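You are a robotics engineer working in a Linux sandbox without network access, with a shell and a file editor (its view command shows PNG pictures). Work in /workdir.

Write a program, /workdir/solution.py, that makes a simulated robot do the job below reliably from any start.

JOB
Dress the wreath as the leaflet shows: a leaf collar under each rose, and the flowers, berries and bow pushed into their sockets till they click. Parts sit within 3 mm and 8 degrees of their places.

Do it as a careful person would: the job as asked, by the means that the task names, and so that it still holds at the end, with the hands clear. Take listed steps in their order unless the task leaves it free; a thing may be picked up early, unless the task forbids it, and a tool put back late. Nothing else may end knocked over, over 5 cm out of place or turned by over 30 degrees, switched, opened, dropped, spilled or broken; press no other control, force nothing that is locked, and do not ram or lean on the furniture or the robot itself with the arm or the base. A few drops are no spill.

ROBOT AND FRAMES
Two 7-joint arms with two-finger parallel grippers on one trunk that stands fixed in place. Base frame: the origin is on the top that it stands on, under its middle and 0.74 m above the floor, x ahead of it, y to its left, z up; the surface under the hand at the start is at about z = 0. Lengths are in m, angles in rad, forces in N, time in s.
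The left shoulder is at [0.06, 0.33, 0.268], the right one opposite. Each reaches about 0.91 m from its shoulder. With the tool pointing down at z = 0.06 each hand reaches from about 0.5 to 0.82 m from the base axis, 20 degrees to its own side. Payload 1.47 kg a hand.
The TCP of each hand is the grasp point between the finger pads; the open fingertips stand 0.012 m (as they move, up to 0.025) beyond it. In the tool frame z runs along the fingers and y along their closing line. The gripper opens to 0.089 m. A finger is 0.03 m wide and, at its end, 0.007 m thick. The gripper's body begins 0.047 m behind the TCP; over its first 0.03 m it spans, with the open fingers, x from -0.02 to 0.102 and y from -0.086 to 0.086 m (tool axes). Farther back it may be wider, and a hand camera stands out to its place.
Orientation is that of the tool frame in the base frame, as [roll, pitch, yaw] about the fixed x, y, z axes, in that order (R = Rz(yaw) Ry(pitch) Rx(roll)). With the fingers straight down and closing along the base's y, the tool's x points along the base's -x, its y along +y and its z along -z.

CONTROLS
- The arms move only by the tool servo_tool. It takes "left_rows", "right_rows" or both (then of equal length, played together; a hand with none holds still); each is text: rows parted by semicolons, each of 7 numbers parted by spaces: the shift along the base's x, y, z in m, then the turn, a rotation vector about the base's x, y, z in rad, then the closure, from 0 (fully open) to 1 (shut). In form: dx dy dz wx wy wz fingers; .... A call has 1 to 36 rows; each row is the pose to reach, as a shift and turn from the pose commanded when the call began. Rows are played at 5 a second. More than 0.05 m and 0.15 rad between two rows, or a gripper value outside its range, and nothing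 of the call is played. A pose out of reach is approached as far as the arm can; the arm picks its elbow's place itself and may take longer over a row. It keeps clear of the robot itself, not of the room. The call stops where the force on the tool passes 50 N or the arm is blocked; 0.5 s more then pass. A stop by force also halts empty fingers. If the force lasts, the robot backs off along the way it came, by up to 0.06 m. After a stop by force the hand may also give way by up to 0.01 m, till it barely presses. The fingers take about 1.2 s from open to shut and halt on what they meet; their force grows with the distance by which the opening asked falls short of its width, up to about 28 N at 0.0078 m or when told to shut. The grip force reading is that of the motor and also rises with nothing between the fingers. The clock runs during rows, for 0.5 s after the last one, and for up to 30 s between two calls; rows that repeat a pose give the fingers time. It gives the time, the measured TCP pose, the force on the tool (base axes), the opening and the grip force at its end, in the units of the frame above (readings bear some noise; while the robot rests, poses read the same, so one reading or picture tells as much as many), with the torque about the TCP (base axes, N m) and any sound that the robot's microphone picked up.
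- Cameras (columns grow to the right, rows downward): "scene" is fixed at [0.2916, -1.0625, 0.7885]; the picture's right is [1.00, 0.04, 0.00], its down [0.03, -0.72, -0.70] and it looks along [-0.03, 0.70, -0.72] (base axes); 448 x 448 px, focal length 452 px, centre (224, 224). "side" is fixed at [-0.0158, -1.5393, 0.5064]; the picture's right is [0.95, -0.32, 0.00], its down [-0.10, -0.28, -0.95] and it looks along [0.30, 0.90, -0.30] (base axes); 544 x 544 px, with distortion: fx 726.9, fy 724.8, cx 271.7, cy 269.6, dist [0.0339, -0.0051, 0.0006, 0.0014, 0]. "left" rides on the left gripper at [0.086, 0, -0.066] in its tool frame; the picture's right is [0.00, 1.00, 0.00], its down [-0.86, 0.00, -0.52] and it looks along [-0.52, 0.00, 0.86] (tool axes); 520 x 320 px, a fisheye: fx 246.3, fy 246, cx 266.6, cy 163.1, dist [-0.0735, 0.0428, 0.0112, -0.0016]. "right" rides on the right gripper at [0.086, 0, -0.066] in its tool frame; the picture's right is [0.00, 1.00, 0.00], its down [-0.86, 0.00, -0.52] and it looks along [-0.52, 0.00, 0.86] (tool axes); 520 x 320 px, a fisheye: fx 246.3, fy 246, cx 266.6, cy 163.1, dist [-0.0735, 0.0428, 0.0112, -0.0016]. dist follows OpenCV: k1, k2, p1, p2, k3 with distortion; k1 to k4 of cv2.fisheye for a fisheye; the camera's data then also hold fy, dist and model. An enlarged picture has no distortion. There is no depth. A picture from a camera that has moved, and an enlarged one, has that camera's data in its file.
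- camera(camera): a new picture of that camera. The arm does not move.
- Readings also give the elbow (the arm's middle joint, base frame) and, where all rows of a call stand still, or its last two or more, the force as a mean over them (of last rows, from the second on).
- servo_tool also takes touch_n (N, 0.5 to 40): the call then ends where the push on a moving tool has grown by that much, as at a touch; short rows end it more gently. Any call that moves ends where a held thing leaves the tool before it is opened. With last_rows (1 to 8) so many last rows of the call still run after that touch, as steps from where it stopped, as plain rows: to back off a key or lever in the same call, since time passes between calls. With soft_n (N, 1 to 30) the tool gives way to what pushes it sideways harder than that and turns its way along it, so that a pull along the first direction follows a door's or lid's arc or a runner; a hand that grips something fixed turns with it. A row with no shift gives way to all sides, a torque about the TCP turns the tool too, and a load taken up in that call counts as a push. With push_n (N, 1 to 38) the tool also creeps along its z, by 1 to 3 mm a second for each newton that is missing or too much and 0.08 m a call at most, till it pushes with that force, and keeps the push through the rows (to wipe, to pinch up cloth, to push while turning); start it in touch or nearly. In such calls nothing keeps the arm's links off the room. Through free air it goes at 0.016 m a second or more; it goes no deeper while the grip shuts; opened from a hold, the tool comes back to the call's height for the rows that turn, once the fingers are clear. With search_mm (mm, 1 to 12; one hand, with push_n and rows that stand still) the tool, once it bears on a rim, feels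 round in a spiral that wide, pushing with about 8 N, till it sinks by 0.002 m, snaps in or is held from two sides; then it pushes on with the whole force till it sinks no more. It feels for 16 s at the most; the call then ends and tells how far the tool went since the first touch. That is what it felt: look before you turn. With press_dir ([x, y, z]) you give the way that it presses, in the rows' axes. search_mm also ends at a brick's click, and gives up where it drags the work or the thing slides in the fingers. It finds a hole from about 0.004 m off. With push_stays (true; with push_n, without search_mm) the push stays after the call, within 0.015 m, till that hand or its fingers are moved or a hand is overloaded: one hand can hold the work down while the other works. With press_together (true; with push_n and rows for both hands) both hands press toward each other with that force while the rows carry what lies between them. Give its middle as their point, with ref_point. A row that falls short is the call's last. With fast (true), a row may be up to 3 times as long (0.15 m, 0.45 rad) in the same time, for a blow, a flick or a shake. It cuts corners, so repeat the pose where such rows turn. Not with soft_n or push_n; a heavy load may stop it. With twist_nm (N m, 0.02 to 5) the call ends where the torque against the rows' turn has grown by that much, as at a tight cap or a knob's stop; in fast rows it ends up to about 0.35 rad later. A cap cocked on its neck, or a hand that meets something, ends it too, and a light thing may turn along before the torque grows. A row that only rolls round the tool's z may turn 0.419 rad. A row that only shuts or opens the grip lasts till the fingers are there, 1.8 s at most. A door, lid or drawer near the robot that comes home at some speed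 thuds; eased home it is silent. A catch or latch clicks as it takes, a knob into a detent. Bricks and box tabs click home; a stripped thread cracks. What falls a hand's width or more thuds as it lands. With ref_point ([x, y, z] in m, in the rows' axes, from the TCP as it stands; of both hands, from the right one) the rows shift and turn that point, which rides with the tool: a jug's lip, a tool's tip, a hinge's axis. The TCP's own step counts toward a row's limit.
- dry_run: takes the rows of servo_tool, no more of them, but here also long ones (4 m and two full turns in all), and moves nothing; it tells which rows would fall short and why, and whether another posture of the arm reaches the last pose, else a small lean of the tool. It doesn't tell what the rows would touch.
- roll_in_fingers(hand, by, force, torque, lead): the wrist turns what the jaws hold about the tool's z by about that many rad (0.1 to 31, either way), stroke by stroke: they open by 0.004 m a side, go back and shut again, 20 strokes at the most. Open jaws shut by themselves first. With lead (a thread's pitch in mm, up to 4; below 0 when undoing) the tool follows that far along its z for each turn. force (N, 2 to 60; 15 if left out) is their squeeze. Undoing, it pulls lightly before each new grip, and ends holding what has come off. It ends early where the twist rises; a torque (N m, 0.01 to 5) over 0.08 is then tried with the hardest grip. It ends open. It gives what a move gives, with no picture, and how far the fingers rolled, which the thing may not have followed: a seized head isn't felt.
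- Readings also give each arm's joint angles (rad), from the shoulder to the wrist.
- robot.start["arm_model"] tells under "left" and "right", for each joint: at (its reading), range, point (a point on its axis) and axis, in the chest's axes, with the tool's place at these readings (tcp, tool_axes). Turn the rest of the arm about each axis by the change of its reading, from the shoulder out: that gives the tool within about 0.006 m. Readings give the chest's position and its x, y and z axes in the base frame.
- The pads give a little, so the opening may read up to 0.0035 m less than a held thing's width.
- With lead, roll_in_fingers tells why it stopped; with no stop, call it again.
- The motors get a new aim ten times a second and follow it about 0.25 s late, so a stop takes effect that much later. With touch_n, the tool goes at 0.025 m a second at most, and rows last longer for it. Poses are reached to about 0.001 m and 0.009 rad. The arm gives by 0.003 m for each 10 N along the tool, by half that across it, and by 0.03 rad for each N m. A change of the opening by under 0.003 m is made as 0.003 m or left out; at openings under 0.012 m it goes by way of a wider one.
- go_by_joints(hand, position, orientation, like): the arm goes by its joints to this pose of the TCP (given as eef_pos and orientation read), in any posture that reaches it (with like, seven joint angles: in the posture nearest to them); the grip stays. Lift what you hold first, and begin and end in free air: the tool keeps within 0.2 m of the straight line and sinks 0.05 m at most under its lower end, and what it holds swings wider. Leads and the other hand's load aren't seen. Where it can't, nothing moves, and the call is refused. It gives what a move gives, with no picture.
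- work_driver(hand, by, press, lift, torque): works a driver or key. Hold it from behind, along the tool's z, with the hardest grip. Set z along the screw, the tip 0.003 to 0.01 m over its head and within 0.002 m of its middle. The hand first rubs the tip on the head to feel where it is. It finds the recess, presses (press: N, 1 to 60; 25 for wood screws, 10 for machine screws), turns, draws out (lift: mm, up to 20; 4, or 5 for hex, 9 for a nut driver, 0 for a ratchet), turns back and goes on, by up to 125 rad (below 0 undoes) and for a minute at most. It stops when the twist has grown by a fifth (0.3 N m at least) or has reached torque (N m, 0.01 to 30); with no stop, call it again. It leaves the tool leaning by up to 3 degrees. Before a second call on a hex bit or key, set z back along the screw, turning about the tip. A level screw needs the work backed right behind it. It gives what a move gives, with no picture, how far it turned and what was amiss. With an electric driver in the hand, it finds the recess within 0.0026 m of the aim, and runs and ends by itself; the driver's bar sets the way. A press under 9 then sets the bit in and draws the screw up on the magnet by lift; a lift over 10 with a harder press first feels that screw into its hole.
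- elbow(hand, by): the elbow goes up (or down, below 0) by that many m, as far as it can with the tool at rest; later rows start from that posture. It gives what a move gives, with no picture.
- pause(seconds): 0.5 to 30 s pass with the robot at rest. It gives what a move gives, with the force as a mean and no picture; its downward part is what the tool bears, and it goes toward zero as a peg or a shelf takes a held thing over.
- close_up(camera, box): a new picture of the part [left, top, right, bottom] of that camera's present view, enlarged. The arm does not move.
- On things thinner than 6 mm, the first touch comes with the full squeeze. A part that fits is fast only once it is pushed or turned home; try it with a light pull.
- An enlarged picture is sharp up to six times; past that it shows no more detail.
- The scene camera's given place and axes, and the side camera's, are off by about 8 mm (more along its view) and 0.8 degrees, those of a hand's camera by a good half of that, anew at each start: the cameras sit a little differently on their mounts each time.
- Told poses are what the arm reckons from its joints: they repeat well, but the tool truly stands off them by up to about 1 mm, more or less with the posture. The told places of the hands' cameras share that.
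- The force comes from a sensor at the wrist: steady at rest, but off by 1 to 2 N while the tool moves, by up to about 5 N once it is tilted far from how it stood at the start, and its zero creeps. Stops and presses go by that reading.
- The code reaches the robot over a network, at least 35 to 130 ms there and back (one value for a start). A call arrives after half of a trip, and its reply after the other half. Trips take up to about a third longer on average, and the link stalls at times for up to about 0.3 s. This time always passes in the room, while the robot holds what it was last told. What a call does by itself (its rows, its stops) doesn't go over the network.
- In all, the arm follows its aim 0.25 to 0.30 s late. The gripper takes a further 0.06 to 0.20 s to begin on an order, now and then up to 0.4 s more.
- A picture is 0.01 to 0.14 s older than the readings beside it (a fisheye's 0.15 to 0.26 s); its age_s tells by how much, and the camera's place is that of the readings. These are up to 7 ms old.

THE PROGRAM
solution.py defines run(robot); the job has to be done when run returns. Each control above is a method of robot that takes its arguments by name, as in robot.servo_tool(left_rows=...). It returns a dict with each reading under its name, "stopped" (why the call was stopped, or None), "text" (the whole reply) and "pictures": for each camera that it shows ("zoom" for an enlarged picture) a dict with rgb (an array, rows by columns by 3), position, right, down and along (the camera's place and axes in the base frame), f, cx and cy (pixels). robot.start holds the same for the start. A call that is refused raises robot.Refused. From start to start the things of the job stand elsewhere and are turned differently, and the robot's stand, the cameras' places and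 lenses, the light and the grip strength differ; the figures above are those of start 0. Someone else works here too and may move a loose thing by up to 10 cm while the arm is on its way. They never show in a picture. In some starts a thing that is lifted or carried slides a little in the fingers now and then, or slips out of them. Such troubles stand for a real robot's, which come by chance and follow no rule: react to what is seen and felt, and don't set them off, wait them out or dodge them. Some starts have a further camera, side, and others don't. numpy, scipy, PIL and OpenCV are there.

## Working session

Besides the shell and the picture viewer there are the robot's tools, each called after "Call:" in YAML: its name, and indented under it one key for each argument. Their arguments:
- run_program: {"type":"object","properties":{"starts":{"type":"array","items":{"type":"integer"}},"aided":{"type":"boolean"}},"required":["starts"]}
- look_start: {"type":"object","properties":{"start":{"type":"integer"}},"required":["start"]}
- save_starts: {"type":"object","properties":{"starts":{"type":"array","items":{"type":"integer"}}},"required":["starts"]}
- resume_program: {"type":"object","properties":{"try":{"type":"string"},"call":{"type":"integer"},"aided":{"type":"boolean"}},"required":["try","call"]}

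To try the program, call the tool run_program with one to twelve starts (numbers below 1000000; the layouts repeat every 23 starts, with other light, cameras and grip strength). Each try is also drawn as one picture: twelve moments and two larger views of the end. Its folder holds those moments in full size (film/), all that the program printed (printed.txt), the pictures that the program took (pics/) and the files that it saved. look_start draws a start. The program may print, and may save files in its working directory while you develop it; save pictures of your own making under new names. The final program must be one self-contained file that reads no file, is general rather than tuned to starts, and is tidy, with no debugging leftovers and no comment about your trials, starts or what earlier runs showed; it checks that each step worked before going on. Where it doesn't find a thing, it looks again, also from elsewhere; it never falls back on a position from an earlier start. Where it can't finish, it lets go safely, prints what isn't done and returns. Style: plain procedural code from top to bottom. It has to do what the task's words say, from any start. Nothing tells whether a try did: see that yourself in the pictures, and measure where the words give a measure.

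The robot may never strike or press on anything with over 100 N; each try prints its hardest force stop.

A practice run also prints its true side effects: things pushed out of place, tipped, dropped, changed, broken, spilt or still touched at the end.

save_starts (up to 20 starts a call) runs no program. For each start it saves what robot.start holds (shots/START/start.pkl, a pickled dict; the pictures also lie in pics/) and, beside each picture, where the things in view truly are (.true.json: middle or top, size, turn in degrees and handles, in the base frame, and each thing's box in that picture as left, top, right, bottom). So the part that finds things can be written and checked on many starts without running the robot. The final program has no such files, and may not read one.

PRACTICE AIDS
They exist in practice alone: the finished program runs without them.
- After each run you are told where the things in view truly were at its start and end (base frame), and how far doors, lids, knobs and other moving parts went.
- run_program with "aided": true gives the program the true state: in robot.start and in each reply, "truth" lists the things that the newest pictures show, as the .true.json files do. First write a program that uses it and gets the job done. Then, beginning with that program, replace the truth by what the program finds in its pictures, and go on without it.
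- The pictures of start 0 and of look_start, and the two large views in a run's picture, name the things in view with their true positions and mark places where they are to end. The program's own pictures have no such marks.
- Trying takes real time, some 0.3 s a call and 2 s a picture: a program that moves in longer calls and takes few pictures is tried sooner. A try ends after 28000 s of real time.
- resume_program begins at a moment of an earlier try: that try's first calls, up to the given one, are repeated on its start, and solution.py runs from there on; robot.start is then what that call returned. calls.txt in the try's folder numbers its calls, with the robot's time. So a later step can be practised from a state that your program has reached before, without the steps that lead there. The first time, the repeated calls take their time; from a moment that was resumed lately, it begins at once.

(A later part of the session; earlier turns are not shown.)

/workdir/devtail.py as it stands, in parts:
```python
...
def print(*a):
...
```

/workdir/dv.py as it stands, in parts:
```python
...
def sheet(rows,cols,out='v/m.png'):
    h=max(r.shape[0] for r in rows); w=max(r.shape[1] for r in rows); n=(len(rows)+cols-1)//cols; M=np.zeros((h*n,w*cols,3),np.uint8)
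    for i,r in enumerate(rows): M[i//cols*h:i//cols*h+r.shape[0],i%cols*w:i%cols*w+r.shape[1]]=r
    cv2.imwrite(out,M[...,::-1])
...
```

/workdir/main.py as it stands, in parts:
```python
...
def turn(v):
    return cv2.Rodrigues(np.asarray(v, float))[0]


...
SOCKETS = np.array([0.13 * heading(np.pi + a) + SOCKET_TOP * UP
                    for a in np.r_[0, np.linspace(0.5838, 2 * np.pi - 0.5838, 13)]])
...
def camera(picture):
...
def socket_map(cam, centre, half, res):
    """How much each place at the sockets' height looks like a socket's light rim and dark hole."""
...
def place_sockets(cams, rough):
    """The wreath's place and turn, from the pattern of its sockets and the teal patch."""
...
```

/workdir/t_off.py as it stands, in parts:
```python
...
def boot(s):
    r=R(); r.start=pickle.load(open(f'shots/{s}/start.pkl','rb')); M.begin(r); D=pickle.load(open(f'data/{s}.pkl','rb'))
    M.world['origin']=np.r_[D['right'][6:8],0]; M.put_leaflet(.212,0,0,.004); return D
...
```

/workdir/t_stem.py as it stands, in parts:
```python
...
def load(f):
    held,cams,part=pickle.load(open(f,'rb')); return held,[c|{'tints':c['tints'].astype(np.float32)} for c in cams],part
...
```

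```bash
cd /workdir && sed -n 830,1200p main.py
```

```text
        return False
    fitted = [fit(part["kind"], cams, part["point"]) for part in spot(cams, point, 0.12)]
    found = []
    for part in sorted(fitted, key=lambda part: -part["score"]):
        is_new = all(np.linalg.norm(part["point"] - other["point"]) > 0.025 for other in found)
        if is_new and part["score"] > 0.35 and 0 < part["point"][2] < 0.09 and is_loose(part):
            found.append(part)
    world["parts"] = found + [old for old in world["parts"] if apart(old["point"], point) > 0.07
                              and all(apart(old["point"], new["point"]) > 0.025 for new in found)]
    print("   look", hand, [describe(p) for p in fitted])
    return True


def describe(p):
    return "%s %s %.0fdeg %.2f" % (p["kind"], (p["point"] * 1000).round(1), np.degrees(np.arccos(np.clip(p["axes"][2, 2], -1, 1))), p.get("score", 0))


# ---------------------------------------------------------------- picking up and putting down

MOST_LEAN = 1.0


def grasps(part):
    """Ways to grip a part across its axis; those with the tool along the axis and upright cost least."""
    kind, options = part["kind"], []
    axes = part["axes"]
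    if kind not in ("bow", "collar") and axes[2, 2] > 0.95:
        axes = np.eye(3)
    elif kind != "bow":
        axes = swing(UP, axes[:, 2]) @ turn(UP * (bearing(axes[:, 2]) + np.pi / 2))
    for spin in circle(2 if kind == "bow" else 24):
        for askew in (0, 0.2, -0.2) if kind == "collar" else np.arange(-12, 12) * np.pi / 12:
            tool = axes @ facing(spin + np.pi / 2, askew)
            if lean_of(tool) > MOST_LEAN:
                continue
            cost = abs(askew) + 0.5 * lean_of(tool) + max(0, lean_of(tool) - 0.5) + 0.7 * abs(tool[2, 1])
            for rank, depth in enumerate(DEPTHS[kind]):
                for side in (0,) if kind == "bow" else (0, 0.006, -0.006):
                    point = part["point"] - tool @ [side, 0, fingertip(WIDTH[kind]) - depth]
                    options.append((cost + 0.15 * rank + 30 * abs(side), point, tool))
    return options


def boxes_for(kind):
    return hand_boxes(WIDTH[kind] + 0.012, fingertip(WIDTH[kind]))


def backed_off(point, axes):
    return point + axes[:, 2] * 0.055 / axes[2, 2]


def holds(hand):
    held = world["held"][hand]
    if held and world["now"][hand + "_grip_width"] < 0.55 * WIDTH[held["kind"]]:
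        print("   lost the", held["kind"])
        world["held"][hand] = None
    return world["held"][hand] is not None


def let_go(hand, kind):
    """Opens just enough and draws the fingers back along themselves."""
    world["held"][hand] = None
    grip(hand, max(WIDTH[kind], world["now"][hand + "_grip_width"]) + 0.011)
    tcp, tool = pose(hand)
    follow(hand, backed_off(tcp, tool), tool, step=0.015)


def is_still_there(hand, part):
    views = [view(snap(hand, part["point"], 0.07), part["kind"], part["point"], 0.5 * MM)]
    score, point, _ = climb(part["kind"], views, part["point"], part["axes"], 0.002, 0.0002, 2)
    print("   check", round(score, 2), ((point - part["point"]) * 1000).round(1))
    return score > 0.25 and apart(point, part["point"]) < 0.005


def pick(hand, part, least):
    """Picks the part up. None if the hand has no way to it, else whether it worked."""
    kind = part["kind"]
    cloud = obstacles(part["point"], [other for other in world["parts"] if other is not part])
    for point, axes in itertools.islice(choices(hand, grasps(part), boxes_for(kind), cloud, least), 25):
        if travel(hand, backed_off(point, axes), axes, [(point, axes)]):
            break
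    else:
        return None
    print("   grasp lean %.0f askew %.0f room %.1f" % (np.degrees(lean_of(axes)), np.degrees(np.arccos(np.clip(-axes[:, 2] @ part["axes"][:, 2], -1, 1))), 1000 * room(boxes_for(kind), point, axes, cloud)), world["now"][hand + "_joint angles"])
    grip(hand, WIDTH[kind] + 0.012)
    if not is_still_there(hand, part):
        return False
    touched = follow(hand, point, axes, step=0.005, touch_n=4)["stopped"]
    if not is_at(hand, point, axes, 0.003):
        print("   short by", ((pose(hand)[0] - point) * 1000).round(1))
        let_go(hand, kind)
        return False
    if not touched:
        settle(hand, point, axes)
    width = grip(hand, 0.0)
    print("   width", width, world["now"][hand + "_ft_force"])
    if not 0.6 < width / WIDTH[kind] < 1.2:
        let_go(hand, kind)
        return False
    tcp, tool = pose(hand)
    world["held"][hand] = {"kind": kind, "point": (part["point"] - tcp) @ tool * [1, 0, 1], "axes": tool.T @ part["axes"]}
    world["parts"] = [other for other in world["parts"] if other is not part]
    shift(hand, 0.03 * UP, step=0.01)
    return holds(hand)


def tool_for(held, point, axes):
    """The tool's pose that puts the held part at a pose."""
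    tool = axes @ held["axes"].T
    return point - tool @ held["point"], tool


def lay_down(hand):
    """Puts the held part on a free place of the board, as nearly upright as the hand can lean."""
    held = world["held"][hand]
    kind, options = held["kind"], []
    places = kit(plane(np.array([0, 0.29, BOARD_TOP]), (0.1, 0.06), 0.02).reshape(-1, 3))
    space = np.min([apart(places, part["point"]) for part in world["parts"]] + [np.full(len(places), 0.12)], 0)
    place = places[np.argmax(space - 0.05 * apart(places, kit([0, 0.27, 0])))]
    for spin in circle(24):
        upright = turn(UP * spin)
        fingers = (upright @ held["axes"].T)[:, 2]
        for tilt in np.arange(0, 2.4, 0.15):
            axes = turn(unit(np.cross(UP, fingers) + 1e-9) * tilt) @ upright
            drop = corners({"kind": kind, "point": np.zeros(3), "axes": axes})[:, 2].min()
            point, tool = tool_for(held, place - drop * UP, axes)
            if lean_of(tool) <= MOST_LEAN:
                options.append((tilt, point, tool))
    for point, tool in itertools.islice(choices(hand, options, boxes_for(kind), obstacles(place, world["parts"]), 0.002), 25):
        if travel(hand, point + 0.02 * UP, tool, [(point, tool)]) or not holds(hand):
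            break
    else:
        tool = facing(bearing(place - shoulder(hand)))
        point = place - UP * box_corners(outline(hand), np.zeros(3), tool)[..., 2].min()
        if not travel(hand, point + 0.02 * UP, tool):
            return False
        point = point - 0.01 * UP
    if holds(hand):
        follow(hand, point - 0.004 * UP, tool, step=0.002, touch_n=2.5)
        print("   laid down, lean %.0f, height %.1f" % (np.degrees(lean_of(tool)), 1000 * (pose(hand)[0] - point)[2]))
        let_go(hand, kind)
        world["parts"].append({"kind": kind, "point": place + 0.02 * UP, "axes": np.eye(3), "score": 1})
    return True


# ---------------------------------------------------------------- fitting a part to the wreath

HOVER = SOCKET_TOP - SEAT + 0.006


def station():
    """A point over the free end of the board, and the pose from which the left camera sees it against bare wood."""
    options = []
    for point in kit([(x, y, 0.125) for x in (0.08, 0.04, 0.0) for y in (0.39, 0.35)]):
        outward = bearing(point - shoulder("right"))
        back, watcher = facing(outward, 0.62)[:, 0], facing(outward, -0.18)
        eye = point + 0.315 * back - watcher @ world["lens"]["left"]["position"]
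        behind = point - back * (point[2] - 0.04) / back[2]
        if is_in_reach("left", eye, watcher):
            options.append((min([0.075] + [apart(behind, part["point"]) for part in world["parts"]]), point, eye, watcher))
    return max(options, key=lambda option: option[0])[1:]


def measure():
    """Measures how the part sits in the right hand: the left camera watches its stem while the hand rolls."""
    held, cams, (middle, eye, watcher) = world["held"]["right"], [], station()
    if not (is_at("left", eye, watcher, 0.005) or travel("left", eye, watcher)):
        return False
    rolls = np.array([-1.57, 1.57, 2.8] if held["axes"][0, 2] > 0.4 else [-1.57, 0, 1.57])
    for roll in rolls * (1 if joints_of("right")[6] < 0 else -1):
        tool = facing(bearing(middle - shoulder("right")), 0.42) @ turn(UP * roll)
        if travel("right", middle - tool @ held["point"], tool) and is_at("left", eye, watcher, 0.005):
            cams.append(seen_from(snap("left", middle + 0.01 * tool[:, 2], 0.056), *pose("right")))
        if not holds("right"):
            return False
    part = fit_stem(held, cams) if len(cams) == 3 else None
    if part:
        world["held"]["right"] = part
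    return part is not None


def fit_stem(held, cams):
    """Fits the held part by its stem, and with it how far aside the one arm stands from where the other reckons."""
    kind, res = held["kind"], 0.25 * MM
    tip = held["point"] - MIDDLE[kind] * held["axes"][:, 2]
    views = [view(cam, kind, tip + 0.01 * held["axes"][:, 2], res, 0.2 * (kind == "bow")) for cam in cams]
    tips = tip + np.reshape(np.meshgrid(*[np.arange(-0.018, 0.0181, 0.0015)] * 3), (3, -1)).T
    ways = (held["point"] - tips) / np.linalg.norm(held["point"] - tips, axis=1)[:, None]
    heights, weights = np.array([-3, 2, 6, 10, 14]) * MM, [-1, 1, 1, 1, 1]
    total = 0
    for v in views:
        uv = project(v, tips[:, None] + heights[:, None] * ways[:, None]).astype(np.float32)
        total += cv2.remap(blur(v["stem"], 6), uv[..., 0], uv[..., 1], cv2.INTER_LINEAR) @ weights
    way = ways[total.argmax()]
    point, axes = tips[total.argmax()] + MIDDLE[kind] * way, swing(held["axes"][:, 2], way) @ held["axes"]
    for step in (0.001, 0.0005, 0.0003, 0.0003):
        shifted = [[v | {"centre": v["centre"] + [d, 0]} for v in views] for d in np.arange(-6, 6.1, 0.5)]
        views = max(shifted, key=lambda vs: match(kind, vs, point, axes))
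        score, point, axes = climb(kind, views, point, axes, step, 0.00005, 6 if kind == "bow" else 5)
    fill = score * AREA[kind] / (3 * 1.5e-4)
    print("   measured", kind, "moved", ((point - held["point"]) * 1000).round(1), "tip", ((point - MIDDLE[kind] * axes[:, 2] - tip) * 1000).round(1),
          "turned %.0f fill %.2f aside %.1f" % (np.degrees(np.linalg.norm(turn_between(held["axes"], axes))), fill, (views[0]["centre"][0] - views[0]["centre"][1]) * 0.25))
    return {"kind": kind, "point": point, "axes": axes} if fill > 0.25 and np.linalg.norm(point - held["point"]) < 0.02 else None


def sight(hand, socket, tool):
    """Where the hand's own camera sees the socket, from straight above. None if it is not where it was."""
    top, upright = kit(SOCKETS[socket]), swing(tool[:, 2], -UP) @ tool
    for axes in (upright, turn(UP * 1.0) @ upright, turn(UP * -1.0) @ upright):
        if travel(hand, top + 0.115 * UP - 0.07 * axes[:, 0], axes):
            found = find_socket(snap(hand, top, 0.035), top, 0.012)
            print("   sight", None if found is None else ((found - top) * 1000).round(1))
            if found is not None:
                return found
        if not holds(hand):
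            break
    return None


def approach(hand, sockets):
    """Brings the held part, upright, just above the first of the sockets that the hand can serve.

    Returns that socket and the tool's pose at which the part is home, or None.
    """
    held = world["held"][hand]
    kind = held["kind"]
    for socket in sockets:
        seat, options, top = seated(kind, socket), [], None
        for spin in circle(1 if kind == "bow" else 36):
            point, tool = tool_for(held, seat["point"], seat["axes"] @ turn(UP * spin))
            if lean_of(tool) <= MOST_LEAN:
                options.append((0, point, tool))
        cloud = obstacles(seat["point"], world["parts"])
        for point, tool in itertools.islice(choices(hand, options, boxes_for(kind), cloud, 0.002), 12):
            top = sight(hand, socket, tool) if top is None else top
            if top is None:
                break
            point = point + top - kit(SOCKETS[socket])
            if travel(hand, point + HOVER * UP, tool, [(point, tool), (backed_off(point, tool), tool)]):
                print("   socket", socket, "lean %.0f room %.1f" % (np.degrees(lean_of(tool)), 1000 * room(boxes_for(kind), point, tool, cloud)))
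                return socket, point, tool
            if not holds(hand):
                break
        if not holds(hand):
            break
    return None


def insert(hand, home, tool):
    """Lowers the held part from above its socket to the pose home. True if it went on, or clicked in."""
    kind, said = world["held"][hand]["kind"], ""

    def height():
        return (pose(hand)[0] - home)[2]

    for x, y in ((0, 0), (1, 0), (-1, 0), (0, 1), (0, -1), (2, 0), (-2, 0)):
        aside = 0.0012 * (tool @ [x, y, 0]) * [1, 1, 0]
        settle(hand, home + aside + HOVER * UP, tool)
        if not holds(hand):
            return False
        said = shift(hand, -(height() + 0.0005) * UP, step=0.0015, touch_n=4)["text"]
        print("   probe", x, y, "height %.1f" % (1000 * height()), world["now"][hand + "_ft_force"], world["now"][hand + "_wrist_torque"])
        if height() < 0.006:
            break
        shift(hand, (HOVER - height()) * UP)
    else:
        return False
    if kind == "collar":
        return holds(hand)
    for push in (10, 16, 24):
        if "snap" not in said:
            said = shift(hand, -0.007 * UP, step=0.001, touch_n=push)["text"]
            print("   push", push, "height %.1f" % (1000 * height()), world["now"][hand + "_ft_force"], "snap" in said)
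    if "snap" not in said:
        shift(hand, 0.025 * UP, step=0.005)
    return "snap" in said


def open_jobs(kinds):
    """The parts of these kinds that are still to be fitted, each with its socket."""
    jobs = [(kind, socket) for kind in kinds for socket, shown in enumerate(LAYOUT)
            if shown == kind or (kind == "collar" and shown in ROSES)]
    return [job for job in jobs if all(job != (part["kind"], part["socket"]) for part in world["done"])]


def fit_to_wreath(hand):
    """Puts the held part where it belongs, or else lays it down to be gripped better."""
    kind = world["held"][hand]["kind"]
    sockets = sorted((socket for _, socket in open_jobs([kind])), reverse=hand == "left")
    for _ in range(1 if kind == "collar" else 2 if hand == "right" else 0):
        if not holds(hand) or (kind != "collar" and not measure()):
            break
        target = approach(hand, sockets)
        if target is None:
            break
        if insert(hand, *target[1:]):
            let_go(hand, kind)
            world["done"].append(seated(kind, target[0]))
            print("%s in socket %d at %.0f s" % (kind, target[0], world["now"]["clock"]))
            return
    if holds(hand):
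        lay_down(hand)


def do_step(step):
    """Fits all the parts of the kinds that make one step of the leaflet. True if none is left."""
    tried, surveys = [], 0

    def failures(part):
        return sum(apart(part["point"], point) < 0.03 for point in tried)

    for _ in range(12 + 4 * len(open_jobs(step))):
        kinds = [kind for kind, _ in open_jobs(step)]
        if not kinds or any(world["held"].values()):
            break
        wanted = [part for part in world["parts"] if part["kind"] in kinds and failures(part) < 4]
        if not wanted:
            surveys += 1
            if surveys > 4:
                break
            survey(0.7 * surveys)
            continue
        part = min(wanted, key=lambda p: (p["score"] < 0.55, failures(p), kinds.index(p["kind"]), apart(p["point"], kit([0, 0.15, 0]))))
        kind, count, picked = part["kind"], failures(part), None
        print(describe(part), count)
        far = kind == "collar" and in_kit(part["point"])[1] > 0.36
        for hand in ("left", "right") if far else ("right", "left"):
            if not look(hand, part["point"], 0.25 * count):
                continue
            near = [p for p in world["parts"] if p["kind"] == kind and apart(p["point"], part["point"]) < 0.04]
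            if not near:
                break
            part = min(near, key=lambda p: apart(p["point"], part["point"]))
            picked = pick(hand, part, 0.0015 - 0.001 * count)
            if picked is not None:
                break
        if picked:
            fit_to_wreath(hand)
        else:
            tried.append(part["point"])
    return not open_jobs(step)


def begin(robot):
    start, hands = robot.start, ("left", "right")
    world.update(robot=robot, now=dict(start), arms=start["arm_model"], axes=np.eye(3), parts=[], done=[],
                 offset=dict.fromkeys(hands, np.zeros(3)), mount=dict.fromkeys(hands, np.zeros(6)),
                 opening=dict.fromkeys(hands, 0.0888), held=dict.fromkeys(hands))
    world["lens"] = {hand: seen_from(camera(start["pictures"][hand]), *pose(hand)) for hand in hands}
    world["parked"] = {hand: balls(hand, posture(hand, *parking(hand))) for hand in hands}


def dress():
    for step in STEPS:
        if not do_step(step):
            break


def run(robot):
    begin(robot)
    if set_up():
        survey(0.0)
        dress()
    for hand in OTHER:
        travel(hand, *parking(hand))
    left_over = ["%s at socket %d" % job for step in STEPS for job in open_jobs(step)]
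    print("Not done: " + ", ".join(left_over) if left_over else "The wreath is dressed.")
```

View /workdir/start0/pics/000_scene.png

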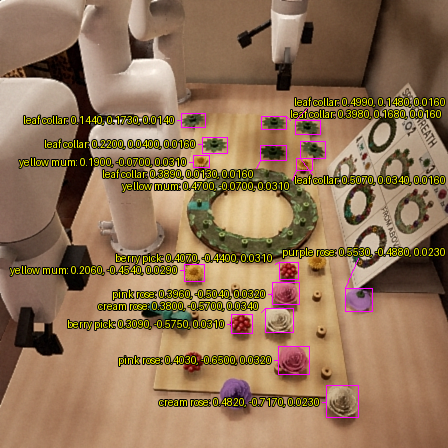

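```bash
cd /workdir && cut -c1-230 runs/020_start1/out.txt | sed -n 1,60p; echo ...; grep -c . runs/020_start1/out.txt; grep " in socket" runs/020_start1/out.txt
```

```text
#9    calibrated 4 52 0.58 [ 380.7 -190.7    0.     3.9]
#19    calibrated 4 51 0.25 [ 380.4 -189.9    0.5   -8.4]
#24    leaflet 1.31 [ 0.218 -0.024  0.   ]
#37    survey 6 [('cream', 0.57, -0.64), ('cream', 0.44, -0.53), ('cream', 0.22, -0.43), ('cream', 0.6, -0.05), ('cream', 0.6, -0.01), ('pink', 0.56, -0.53), ('pink', 0.44, -0.43), ('purple', 0.48, -0.61), ('purple', 0.52, -0.44),
#37 collar [369.9  92.1  12. ] 0deg 0.80 0
#43    look right ['mum [347.9 200.5  36.5] 2deg 1.06', 'collar [380.4  90.1  19.2] 0deg 0.98']
#46    grasp lean 0 askew 0 room 6.1 [0.902, 0.365, 0.017, 1.969, -0.003, 0.813, -2.489]
#48    check 1.12 [-0.2  0.3  0. ]
#54    width 0.0 [-0.3, -0.3, 0.2]
#56 collar [269.4  83.1  12. ] 0deg 0.82 0
#64    look right ['collar [270.2  90.   20.1] 0deg 0.99']
#67    grasp lean 0 askew 0 room 7.1 [1.096, 0.192, 0.01, 2.218, -0.003, 0.735, 1.756]
#69    check 0.92 [ 0.2 -0.3  0. ]
#75    width 0.0236 [-0.2, 0.0, 0.1]
#80    sight [ 0.2 -1.3  0. ]
#83    socket 2 lean 0 room 5.2
#88    probe 0 0 height -0.5 [-0.3, -0.1, -0.1] [0.0, -0.03, 0.01]
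#90 collar in socket 2 at 135 s
#90 collar [528.9  92.1  12. ] 0deg 0.80 0
#100    look right ['mum [519.9 -19.2  38. ] 9deg 1.05', 'collar [421.8  12.3  19.2] 0deg 0.87', 'collar [538.8  95.9  19.6] 1deg 1.01']
#103    grasp lean 1 askew 0 room 6.5 [0.735, 0.726, -0.009, 1.384, 0.0, 1.042, 2.747]
#105    check 1.04 [-0.8  0.   0. ]
#111    width 0.0228 [0.4, -0.1, 0.0]
#115    sight [0.2 0.7 0. ]
#118    socket 4 lean 0 room 5.3
#123    probe 0 0 height -0.8 [0.1, 0.1, 0.2] [-0.03, 0.01, 0.01]
#125 collar in socket 4 at 184 s
#125 collar [421.8  12.3  19.2] 0deg 0.87 0
#132    look right ['mum [519.6 -20.5  38.2] 7deg 1.06', 'collar [422.   11.9  19.3] 0deg 1.00']
#135    grasp lean 0 askew 0 room 6.2 [0.742, 0.272, 0.021, 2.11, -0.023, 0.759, -1.018]
#137    check 1.01 [0. 0. 0.]
#143    width 0.0224 [0.1, -0.1, 0.1]
#147    sight [1.  1.2 0. ]
#150    socket 6 lean 0 room 4.1
#155    probe 0 0 height 14.3 [-0.1, 0.1, 0.2] [-0.02, 0.06, 0.01]
#161    probe 1 0 height 15.4 [-0.3, -0.3, 0.2] [0.03, -0.01, 0.01]
#167    probe -1 0 height 14.1 [-0.6, -0.2, 0.3] [0.03, -0.03, -0.01]
#173    probe 0 1 height 15.2 [-0.3, -0.2, 0.5] [-0.01, 0.03, 0.0]
#176    probe 0 -1 height -0.5 [0.0, -0.1, 0.3] [0.02, 0.0, 0.01]
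#178 collar in socket 6 at 252 s
#178 collar [444.9 269.1  12. ] 0deg 0.80 0
#185    look left ['mum [346.5 200.4  36.3] 2deg 1.02', 'collar [449.5 274.1  18.1] 15deg 1.01']
#188    grasp lean 3 askew 11 room 4.2 [0.108, -0.03, 0.002, 2.51, 0.093, 0.66, 1.592]
#190    check 1.05 [-0.5 -0.5  0. ]
#196    width 0.0239 [-0.5, -0.5, 1.3]
#203    sight [-3.1  0.1  0. ]
#206    socket 12 lean 12 room 2.8
#211    probe 0 0 height 12.8 [0.8, -0.2, 0.2] [0.12, 0.03, 0.04]
#216    probe 1 0 height 5.8 [0.6, 0.0, 0.1] [0.0, 0.06, 0.04]
#218 collar in socket 12 at 307 s
#218 collar [567.9 222.6  12. ] 0deg 0.77 0
#226    look left ['collar [572.7 225.4  16. ] 10deg 1.00']
#229    grasp lean 10 askew 0 room 8.4 [0.175, 0.522, 0.007, 1.712, 0.038, 1.079, -2.946]
#231    check 1.08 [-0.5 -0.5  0. ]
#237    width 0.0236 [0.2, -0.8, -0.7]
#241    sight [-3.3  0.4  0. ]
#244    socket 10 lean 0 room 5.6
#249    probe 0 0 height 15.2 [0.0, -0.2, -0.2] [0.07, 0.01, 0.01]
#255    probe 1 0 height 15.5 [0.1, -0.4, -0.6] [0.07, -0.05, 0.02]
#261    probe -1 0 height 15.4 [0.2, -0.2, -0.7] [0.1, 0.07, 0.03]
...
457
#90 collar in socket 2 at 135 s
#125 collar in socket 4 at 184 s
#178 collar in socket 6 at 252 s
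#218 collar in socket 12 at 307 s
#269 collar in socket 10 at 374 s
#358 collar in socket 8 at 501 s
#1120 pink in socket 4 at 1557 s
#1168 pink in socket 10 at 1616 s
#1298 purple in socket 2 at 1761 s
#1364 purple in socket 12 at 1838 s
#1404 cream in socket 6 at 1899 s
#1551 cream in socket 8 at 2111 s
#1606 berry in socket 3 at 2190 s
#1658 berry in socket 7 at 2260 s
#1700 berry in socket 11 at 2316 s
#1790 mum in socket 1 at 2425 s
#1830 mum in socket 5 at 2482 s
#1870 mum in socket 9 at 2536 s
#1920 mum in socket 13 at 2608 s
#2049 bow in socket 0 at 2776 s
```

```bash
cd /workdir && cut -c1-260 runs/020_start10/log.txt | grep -v "^    |" | sed -n 1,70p
```

```text
#1 3.5 set_up>calibrate>travel>go go_by_joints {'hand': 'left', 'position': [0.404, -0.17, 0.269], 'orientation': [3.137, -0.001, -1.081], 'like': [0.938, 0.473, 0.038, 1.292, -0.013, 1.377, -0.107]}
    left pos [0.4039, -0.1702, 0.2681] rpy [3.138, 0.003, -1.08] F [0.4, -0.6, -0.1] T [0.09, 0.07, -0.01] w 0.0887 q [0.946, 0.476, 0.028, 1.286, -0.009, 1.382, -0.106]
#2 6.8 set_up>calibrate>travel>go go_by_joints {'hand': 'left', 'position': [0.335, -0.245, 0.246], 'orientation': [3.142, 0.0, 0.976], 'like': [1.124, 0.606, 0.0, 1.148, -0.0, 1.387, 2.1]}
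    left pos [0.3348, -0.2448, 0.2455] rpy [3.141, 0.002, 0.976] F [0.5, -0.2, -0.2] T [0.03, 0.09, -0.01] w 0.0887 q [1.141, 0.606, -0.026, 1.15, 0.017, 1.384, 2.091]
#3 6.8 set_up>calibrate>snap close_up {'camera': 'left', 'box': [108, 0, 425, 316]}
#4 10.2 set_up>calibrate>travel>go go_by_joints {'hand': 'left', 'position': [0.335, -0.245, 0.246], 'orientation': [3.142, 0.0, -1.124], 'like': [1.124, 0.607, 0.0, 1.147, -0.0, 1.387, -0.0]}
    left pos [0.3346, -0.2448, 0.2458] rpy [-3.142, 0.004, -1.124] F [0.4, -0.4, 0.0] T [0.06, 0.06, 0.0] w 0.0887 q [1.089, 0.611, 0.056, 1.141, -0.033, 1.393, 0.017]
#5 10.2 set_up>calibrate>snap close_up {'camera': 'left', 'box': [108, 0, 424, 316]}
#6 13.5 set_up>calibrate>travel>go go_by_joints {'hand': 'left', 'position': [0.335, -0.245, 0.246], 'orientation': [3.142, 0.0, 3.059], 'like': [1.124, 0.607, 0.0, 1.147, -0.0, 1.387, -2.1]}
    left pos [0.3349, -0.2447, 0.246] rpy [-3.141, 0.0, 3.06] F [0.3, -0.4, -0.2] T [0.06, 0.05, 0.0] w 0.0887 q [1.129, 0.607, -0.007, 1.145, 0.003, 1.389, -2.101]
#7 13.5 set_up>calibrate>snap close_up {'camera': 'left', 'box': [108, 0, 424, 316]}
#8 16.9 set_up>calibrate>travel>go go_by_joints {'hand': 'left', 'position': [0.335, -0.245, 0.226], 'orientation': [3.142, -0.44, -1.124], 'like': [1.124, 0.284, 0.0, 1.851, 0.0, 0.566, -0.0]}
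    left pos [0.3345, -0.245, 0.2259] rpy [-3.14, -0.443, -1.126] F [-1.0, -0.4, 0.0] T [0.1, -0.14, 0.03] w 0.0887 q [1.152, 0.283, -0.028, 1.855, 0.012, 0.56, -0.009]
#9 16.9 set_up>calibrate>snap close_up {'camera': 'left', 'box': [109, 6, 423, 320]}
#10 19.6 set_up>calibrate>travel>go go_by_joints {'hand': 'left', 'position': [0.535, -0.036, 0.389], 'orientation': [3.139, -0.372, -0.663], 'like': [0.667, 0.132, -0.014, 1.549, 0.009, 1.089, -0.013]}
    left pos [0.535, -0.0376, 0.3877] rpy [3.138, -0.375, -0.665] F [-0.7, -1.2, 0.0] T [0.21, -0.1, 0.03] w 0.0887 q [0.667, 0.133, -0.01, 1.552, 0.009, 1.082, -0.012]
#11 21.0 set_up>calibrate>travel>go go_by_joints {'hand': 'left', 'position': [0.54, 0.24, 0.538], 'orientation': [3.142, -0.3, -0.2], 'like': [0.183, -0.018, 0.0, 1.242, 0.005, 1.618, -0.016]}
    left pos [0.5389, 0.2397, 0.5373] rpy [-3.142, -0.303, -0.199] F [-0.8, -0.9, 0.1] T [0.16, -0.1, 0.01] w 0.0887 q [0.401, -0.03, -0.211, 1.258, -0.003, 1.607, -0.01]
#12 24.4 set_up>calibrate>travel>go go_by_joints {'hand': 'right', 'position': [0.373, -0.384, 0.297], 'orientation': [3.13, -0.004, -0.384], 'like': [-0.33, -0.562, 0.132, 2.353, 0.06, 1.346, 0.152]}
    right pos [0.3728, -0.3834, 0.2973] rpy [3.131, -0.009, -0.379] F [-0.1, -0.2, 0.1] T [0.03, -0.03, 0.02] w 0.0887 q [-0.325, -0.567, 0.129, 2.354, 0.058, 1.344, 0.15]
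#13 27.7 set_up>calibrate>travel>go go_by_joints {'hand': 'right', 'position': [0.335, -0.245, 0.246], 'orientation': [3.142, 0.0, 2.4], 'like': [0.3, -0.656, 0.0, 2.562, 0.0, 1.235, -2.1]}
    right pos [0.3346, -0.2452, 0.2461] rpy [3.141, 0.005, 2.398] F [0.3, -0.3, -0.2] T [0.05, 0.04, 0.01] w 0.0887 q [0.337, -0.66, -0.028, 2.564, -0.023, 1.236, -2.075]
#14 27.7 set_up>calibrate>snap close_up {'camera': 'right', 'box': [108, 0, 425, 317]}
#15 31.0 set_up>calibrate>travel>go go_by_joints {'hand': 'right', 'position': [0.335, -0.245, 0.246], 'orientation': [3.142, 0.0, 0.3], 'like': [0.3, -0.656, 0.0, 2.562, 0.0, 1.235, -0.0]}
    right pos [0.3349, -0.2455, 0.2457] rpy [-3.141, 0.002, 0.302] F [0.1, -0.1, -0.1] T [0.01, 0.02, 0.0] w 0.0887 q [0.286, -0.656, 0.009, 2.562, 0.007, 1.236, -0.009]
#16 31.0 set_up>calibrate>snap close_up {'camera': 'right', 'box': [107, 0, 425, 317]}
#17 34.4 set_up>calibrate>travel>go go_by_joints {'hand': 'right', 'position': [0.335, -0.245, 0.246], 'orientation': [3.142, 0.0, -1.8], 'like': [0.3, -0.656, 0.0, 2.562, 0.0, 1.235, 2.1]}
    right pos [0.3349, -0.245, 0.246] rpy [3.141, 0.002, -1.798] F [0.1, -0.1, 0.0] T [0.01, 0.02, 0.02] w 0.0887 q [0.297, -0.658, 0.002, 2.562, 0.002, 1.236, 2.094]
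#18 34.4 set_up>calibrate>snap close_up {'camera': 'right', 'box': [108, 0, 425, 317]}
#19 37.7 set_up>calibrate>travel>go go_by_joints {'hand': 'right', 'position': [0.335, -0.245, 0.226], 'orientation': [3.142, -0.44, 0.3], 'like': [0.3, -1.091, 0.0, 2.979, 0.0, 0.814, -0.0]}
    right pos [0.3349, -0.245, 0.2261] rpy [-3.138, -0.438, 0.3] F [1.8, -0.7, 0.0] T [0.1, 0.24, 0.1] w 0.0887 q [0.3, -1.089, -0.003, 2.978, 0.002, 0.817, -0.005]
#20 37.7 set_up>calibrate>snap close_up {'camera': 'right', 'box': [109, 5, 425, 320]}
  >>>    calibrated 4 53 0.18 [ 3.293e+02 -2.405e+02 -3.000e-01 -1.200e+00]
#21 37.7 set_up camera {'camera': 'scene'}
#22 37.7 set_up camera {'camera': 'left'}
#23 37.7 set_up camera {'camera': 'right'}
#24 40.8 set_up>calibrate>travel>go go_by_joints {'hand': 'right', 'position': [0.35, -0.479, 0.284], 'orientation': [3.072, -0.207, -0.142], 'like': [-0.475, -0.714, -0.002, 2.551, 0.001, 1.087, -0.327]}
    right pos [0.3505, -0.4797, 0.2844] rpy [3.075, -0.204, -0.141] F [0.8, -0.4, 0.2] T [0.06, 0.11, 0.02] w 0.0887 q [-0.483, -0.71, 0.003, 2.546, 0.009, 1.091, -0.335]
#25 43.3 set_up>calibrate>travel>go go_by_joints {'hand': 'right', 'position': [0.18, -0.69, 0.318], 'orientation': [3.142, 0.0, -0.6], 'like': [-1.249, -0.339, 0.0, 2.124, 0.0, 1.356, -0.649]}
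    right pos [0.1804, -0.6896, 0.3179] rpy [3.14, -0.002, -0.598] F [0.0, -0.2, 0.0] T [0.04, 0.01, 0.01] w 0.0887 q [-1.269, -0.34, 0.017, 2.126, 0.005, 1.354, -0.654]
#26 47.3 set_up>calibrate>travel>go go_by_joints {'hand': 'left', 'position': [0.33, -0.25, 0.246], 'orientation': [3.142, 0.0, 0.965], 'like': [1.135, 0.618, 0.0, 1.129, -0.0, 1.394, 2.1]}
    left pos [0.3304, -0.2493, 0.246] rpy [3.142, -0.004, 0.963] F [0.2, -0.2, -0.3] T [0.03, 0.03, -0.01] w 0.0887 q [1.164, 0.62, -0.045, 1.126, 0.024, 1.398, 2.086]
#27 47.3 set_up>calibrate>snap close_up {'camera': 'left', 'box': [109, 0, 424, 315]}
#28 50.6 set_up>calibrate>travel>go go_by_joints {'hand': 'left', 'position': [0.33, -0.25, 0.246], 'orientation': [3.142, 0.0, -1.135], 'like': [1.135, 0.618, 0.0, 1.129, -0.0, 1.394, -0.0]}
    left pos [0.3307, -0.2492, 0.2466] rpy [-3.142, 0.0, -1.139] F [0.1, -0.2, -0.1] T [0.02, 0.01, -0.01] w 0.0887 q [1.114, 0.62, 0.033, 1.124, -0.019, 1.398, 0.003]
#29 50.6 set_up>calibrate>snap close_up {'camera': 'left', 'box': [110, 0, 425, 315]}
#30 53.9 set_up>calibrate>travel>go go_by_joints {'hand': 'left', 'position': [0.33, -0.25, 0.246], 'orientation': [3.142, 0.0, 3.048], 'like': [1.135, 0.618, 0.0, 1.129, -0.0, 1.394, -2.1]}
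    left pos [0.3298, -0.2498, 0.2462] rpy [-3.14, -0.002, 3.047] F [0.5, -0.3, -0.2] T [0.05, 0.06, 0.0] w 0.0887 q [1.154, 0.618, -0.03, 1.127, 0.019, 1.396, -2.11]
#31 53.9 set_up>calibrate>snap close_up {'camera': 'left', 'box': [109, 0, 424, 315]}
#32 57.3 set_up>calibrate>travel>go go_by_joints {'hand': 'left', 'position': [0.33, -0.25, 0.226], 'orientation': [3.142, -0.44, -1.135], 'like': [1.135, 0.292, 0.0, 1.84, 0.0, 0.569, -0.0]}
    left pos [0.3307, -0.2501, 0.2264] rpy [3.138, -0.438, -1.134] F [-0.8, -0.8, 0.1] T [0.14, -0.12, 0.03] w 0.0887 q [1.134, 0.293, -0.002, 1.834, 0.007, 0.576, -0.007]
#33 57.3 set_up>calibrate>snap close_up {'camera': 'left', 'box': [109, 6, 423, 320]}
#34 59.9 set_up>calibrate>travel>go go_by_joints {'hand': 'left', 'position': [0.535, -0.038, 0.39], 'orientation': [3.14, -0.369, -0.667], 'like': [0.658, 0.137, -0.001, 1.538, 0.006, 1.097, -0.012]}
    left pos [0.5341, -0.0393, 0.3889] rpy [3.137, -0.368, -0.665] F [-0.5, -1.4, -0.3] T [0.21, -0.08, 0.03] w 0.0887 q [0.656, 0.138, 0.003, 1.539, 0.007, 1.096, -0.009]
#35 61.4 set_up>calibrate>travel>go go_by_joints {'hand': 'left', 'position': [0.54, 0.24, 0.538], 'orientation': [3.142, -0.3, -0.2], 'like': [0.183, -0.018, 0.0, 1.242, 0.005, 1.618, -0.016]}
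    left pos [0.5389, 0.2393, 0.5369] rpy [3.14, -0.3, -0.197] F [-0.7, -1.2, -0.6] T [0.18, -0.14, 0.03] w 0.0887 q [0.389, -0.024, -0.199, 1.253, -0.002, 1.613, -0.007]
#36 63.0 set_up>calibrate>travel>go go_by_joints {'hand': 'right', 'position': [0.352, -0.482, 0.286], 'orientation': [3.14, 0.002, 0.894], 'like': [-0.489, -0.511, 0.008, 2.352, 0.003, 1.3, -1.377]}
    right pos [0.3536, -0.4816, 0.2866] rpy [3.138, 0.004, 0.895] F [-0.2, -0.4, -0.6] T [0.06, -0.03, 0.01] w 0.0887 q [-0.513, -0.51, 0.031, 2.349, 0.012, 1.299, -1.384]
#37 64.8 set_up>calibrate>travel>go go_by_joints {'hand': 'right', 'position': [0.33, -0.25, 0.246], 'orientation': [3.142, 0.0, 2.389], 'like': [0.288, -0.681, 0.0, 2.577, 0.0, 1.245, -2.1]}
    right pos [0.3309, -0.2495, 0.2459] rpy [-3.138, 0.002, 2.391] F [0.4, -0.1, 0.3] T [0.02, 0.06, 0.01] w 0.0887 q [0.312, -0.675, -0.017, 2.573, -0.016, 1.246, -2.086]
#38 64.8 set_up>calibrate>snap close_up {'camera': 'right', 'box': [108, 0, 425, 317]}
#39 68.9 set_up>calibrate>travel>go go_by_joints {'hand': 'right', 'position': [0.33, -0.25, 0.246], 'orientation': [3.142, 0.0, 0.289], 'like': [0.289, -0.682, 0.0, 2.578, 0.0, 1.246, -0.0]}
    right pos [0.3298, -0.25, 0.2458] rpy [3.141, 0.002, 0.288] F [0.3, 0.0, -0.1] T [0.01, 0.05, 0.01] w 0.0887 q [0.279, -0.681, 0.007, 2.576, 0.005, 1.246, -0.005]
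#40 68.9 set_up>calibrate>snap close_up {'camera': 'right', 'box': [108, 0, 425, 317]}
#41 72.2 set_up>calibrate>travel>go go_by_joints {'hand': 'right', 'position': [0.33, -0.25, 0.246], 'orientation': [3.142, 0.0, -1.811], 'like': [0.289, -0.681, 0.0, 2.577, 0.0, 1.245, 2.1]}
    right pos [0.3298, -0.2501, 0.2456] rpy [-3.142, 0.0, -1.81] F [0.1, -0.1, 0.1] T [0.02, 0.01, 0.01] w 0.0887 q [0.283, -0.681, 0.003, 2.578, 0.002, 1.244, 2.096]
#42 72.2 set_up>calibrate>snap close_up {'camera': 'right', 'box': [108, 0, 425, 317]}
#43 75.6 set_up>calibrate>travel>go go_by_joints {'hand': 'right', 'position': [0.33, -0.25, 0.226], 'orientation': [3.142, -0.44, 0.289], 'like': [0.289, -1.13, 0.0, 2.991, 0.0, 0.84, -0.0]}
    right pos [0.3298, -0.2504, 0.2258] rpy [-3.136, -0.44, 0.288] F [1.6, -0.8, 0.0] T [0.11, 0.21, 0.09] w 0.0887 q [0.284, -1.133, -0.002, 2.991, 0.005, 0.843, -0.007]
#44 75.6 set_up>calibrate>snap close_up {'camera': 'right', 'box': [109, 4, 425, 320]}
```

```bash
cd /workdir && ls runs/020_start10/pics | head -30; cat t_off.py; cat dv.py; cat t_stem.py; cat runs/020_start10/pics/$(ls runs/020_start10/pics | grep json | sed -n 6p)
```

```text
000_left.json
000_left.png
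000_right.json
000_right.png
000_scene.json
000_scene.png
000_side.json
000_side.png
004_zoom.json
004_zoom.png
006_zoom.json
006_zoom.png
009_zoom.json
009_zoom.png
011_zoom.json
011_zoom.png
018_zoom.json
018_zoom.png
020_zoom.json
020_zoom.png
023_zoom.json
023_zoom.png
025_zoom.json
025_zoom.png
026_scene.json
026_scene.png
027_left.json
027_left.png
028_right.json
028_right.png
from dv import *
import main as M, lib
class R: pass
def boot(s):
    r=R(); r.start=pickle.load(open(f'shots/{s}/start.pkl','rb')); M.begin(r); D=pickle.load(open(f'data/{s}.pkl','rb'))
    M.world['origin']=np.r_[D['right'][6:8],0]; M.put_leaflet(.212,0,0,.004); return D
if __name__=='__main__':
  for s in range(23):
    D=boot(s); P=M.world['now']['pictures']; c=M.world['origin']
    e=[M.apart(M.find_wreath([M.camera(P[k]) for k in ks]),c)*1000 for ks in(['scene'],['scene','left'],list(P))]
    t0=time.time(); x=M.solve_mount([M.camera(p) for h,p in D['cal'] if h=='right'],c+[.03,-.03,0]); t1=time.time()
    F=M.spot([M.camera(p) for p in D['over']],c,(.36,.64)); t2=time.time()
    miss=[(NAME[t['name']],t['tilt']) for t in D['truth'] if not any(f['kind']==NAME[t['name']] and M.apart(f['point'],t['centre'])<.02 for f in F)]
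    from collections import Counter
    n=Counter(f['kind'] for f in F); n.subtract(dict(cream=2,pink=2,purple=2,mum=4,berry=3,bow=1,collar=6))
    print(s,np.round(e),'%.1f %.1f'%(t1-t0,t2-t1),'miss',miss,{k:v for k,v in n.items() if v})
# dev helpers
import pickle,numpy as np,cv2,time,sys
np.set_printoptions(precision=4,suppress=True,linewidth=170)
NAME={'leaf collar':'collar','yellow mum':'mum','berry pick':'berry','pink rose':'pink','purple rose':'purple','cream rose':'cream'}
HEIGHT={'collar':.014,'mum':.0405,'berry':.044,'pink':.0465,'purple':.0465,'cream':.0465,'bow':.04}
def conv(S,p):
    c={'position':np.array(p['position']),'axes':np.stack([p['right'],p['down'],p['along']],1),'f':np.array([p['f'],p.get('fy',p['f'])]),'centre':np.array([p['cx'],p['cy']])-.5,'rgb':p['rgb']}
    if p.get('model')=='fisheye': c['dist']=p['dist']
    c['tints']=S.tints(p['rgb']); return c
def best3(S,T,X):
    out=[]
    for k in range(0,len(T),4 if len(T)>4 else 2):
        G=T[k:k+(4 if len(T)>4 else 2)]
        def marg(c):
            uv=S.project(c,X); return min(*uv,*(np.array(c['rgb'].shape[1::-1])-uv))
        c=max(G,key=marg)
        if marg(c)>0: out.append(c)
    return out
def draw(S,kind,cam,p,R,rad=.05,n=150):
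    d=S.unit(p-cam['position']); U=S.unit(np.cross(d,[0,0,1.])); V=np.cross(d,U); g=np.arange(-n//2,n//2)*2*rad/n
    o=S.sample(cam,cam['rgb'],p+g[None,:,None]*U+g[:,None,None]*V); o=(255*(o/255.)**.7).astype(np.uint8)
    v={'position':cam['position'],'axes':np.stack([U,V,d],1),'f':np.linalg.norm(p-cam['position'])/(2*rad/n),'centre':np.array([n//2,n//2])}
    for name,P in S.SHAPES[kind]:
        uv=S.project(v,(P-S.MIDDLE[kind]*S.UP)@R.T+p); cv2.polylines(o,[cv2.convexHull(np.rint(uv*16).astype(np.int32))],True,(255,255,255) if name=='head' else (0,255,255),1,cv2.LINE_AA,4)
    return o
def sheet(rows,cols,out='v/m.png'):
    h=max(r.shape[0] for r in rows); w=max(r.shape[1] for r in rows); n=(len(rows)+cols-1)//cols; M=np.zeros((h*n,w*cols,3),np.uint8)
    for i,r in enumerate(rows): M[i//cols*h:i//cols*h+r.shape[0],i%cols*w:i%cols*w+r.shape[1]]=r
    cv2.imwrite(out,M[...,::-1])
def label(o,t): o=np.ascontiguousarray(o); cv2.putText(o,t,(3,12),0,.42,(255,255,0),1,cv2.LINE_AA); return o
from dv import *
import main as M, glob, re
def load(f):
    held,cams,part=pickle.load(open(f,'rb')); return held,[c|{'tints':c['tints'].astype(np.float32)} for c in cams],part
def rgb_of(t):
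    a,b,l=t[...,0]-.19,t[...,1]-.36,t[...,2]+5.0
    g=l+(a-b)/3; return (255*np.clip((np.exp(np.dstack([g-a,g,g+b]))-8)/255,0,1)**.6).astype(np.uint8)
def show(held,cams,part,n=180):
    kind=held['kind']; out=[]; c0=held['point']-(M.MIDDLE[kind]-.01)*held['axes'][:,2]
    for cam in cams:
        axes=M.swing(cam['axes'][:,2],M.unit(c0-cam['position']))@cam['axes']; res=.045/n
        g=M.plane(c0,.0225,res,axes); t=M.patch(cam,g); o=np.ascontiguousarray(rgb_of(t))
        if part:
            v={'position':cam['position'],'axes':axes,'f':np.linalg.norm(c0-cam['position'])/res,'centre':np.array(o.shape[:2])//2}
            for name,P in M.SHAPES[kind][:2]:
                uv=M.project(v,(P-M.MIDDLE[kind]*M.UP)@part['axes'].T+part['point']); cv2.polylines(o,[cv2.convexHull(np.rint(uv*16).astype(np.int32))],True,(0,255,255),1,cv2.LINE_AA,4)
        out.append(o[::-1,::-1])
    return np.hstack(out)
if __name__=='__main__':
    rows=[]
    for f in sys.argv[1:]:
        s,n=f.split(':'); held,cams,part=load(glob.glob(f'runs/{s}/stem_{n}.pkl')[0]); rows.append(label(show(held,cams,part),f))
    sheet(rows,3)
{"position": [0.3724, -0.3227, 0.3129], "right": [-0.9019, -0.4319, 0.0019], "down": [-0.3682, 0.7713, 0.5192], "along": [-0.2257, 0.4675, -0.8546], "f": 269.9, "cx": 261.3, "cy": 271.8, "age_s": 0.182}
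```

```bash
cd /workdir && cat >> dv.py <<'E'
import json,glob
def pic(path):
    p=json.load(open(path+'.json')); p['rgb']=cv2.imread(path+'.png')[...,::-1].copy(); return p
E
cat > t_c10.py <<'E'
from t_off import *
boot(10)
P=[pic('runs/020_start10/pics/%03d_zoom'%i) for i in (4,6,9,11)]
sheet([p['rgb'] for p in P],2)
cams=[M.camera(p) for p in P]
rough=np.array([.335,-.245,0])
x=np.r_[np.zeros(6),M.place_sockets(cams[-1:],rough)]; print(x)
for c in cams: print(M.place_sockets([c],rough))
print(M.place_sockets(cams,rough))
for half in (.016,):
  S=M.SOCKETS@M.turn(M.UP*x[9]).T+x[6:9]
  for c in cams: print([round(float(M.socket_map(c,p,half,.0004)[0].max()),2) for p in S])
E
python t_c10.py
```

```text
[ 0.      0.      0.      0.      0.      0.      0.338  -0.266   0.      6.0737]
[ 0.333 -0.236  0.     0.   ]
[ 0.335 -0.244  0.     0.   ]
[ 0.323 -0.239  0.     0.   ]
[ 0.338  -0.266   0.      6.0737]
[ 0.334 -0.237  0.     0.   ]
[0.36, 0.79, 0.8, 0.38, 0.36, 0.37, 0.31, 0.85, 0.87, 0.88, 0.68, 0.39, 0.4, 0.43]
[0.44, 0.85, 0.85, 0.32, 0.54, 0.33, 0.33, 0.86, 0.85, 0.84, 0.44, 0.38, 0.38, 0.43]
[0.33, 0.86, 0.85, 0.81, 0.42, 0.35, 0.29, 0.77, 0.77, 0.77, 0.82, 0.45, 0.37, 0.45]
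[0.4, 0.86, 0.84, 0.45, 0.53, 0.38, 0.33, 0.84, 0.85, 0.85, 0.38, 0.39, 0.4, 0.44]
```

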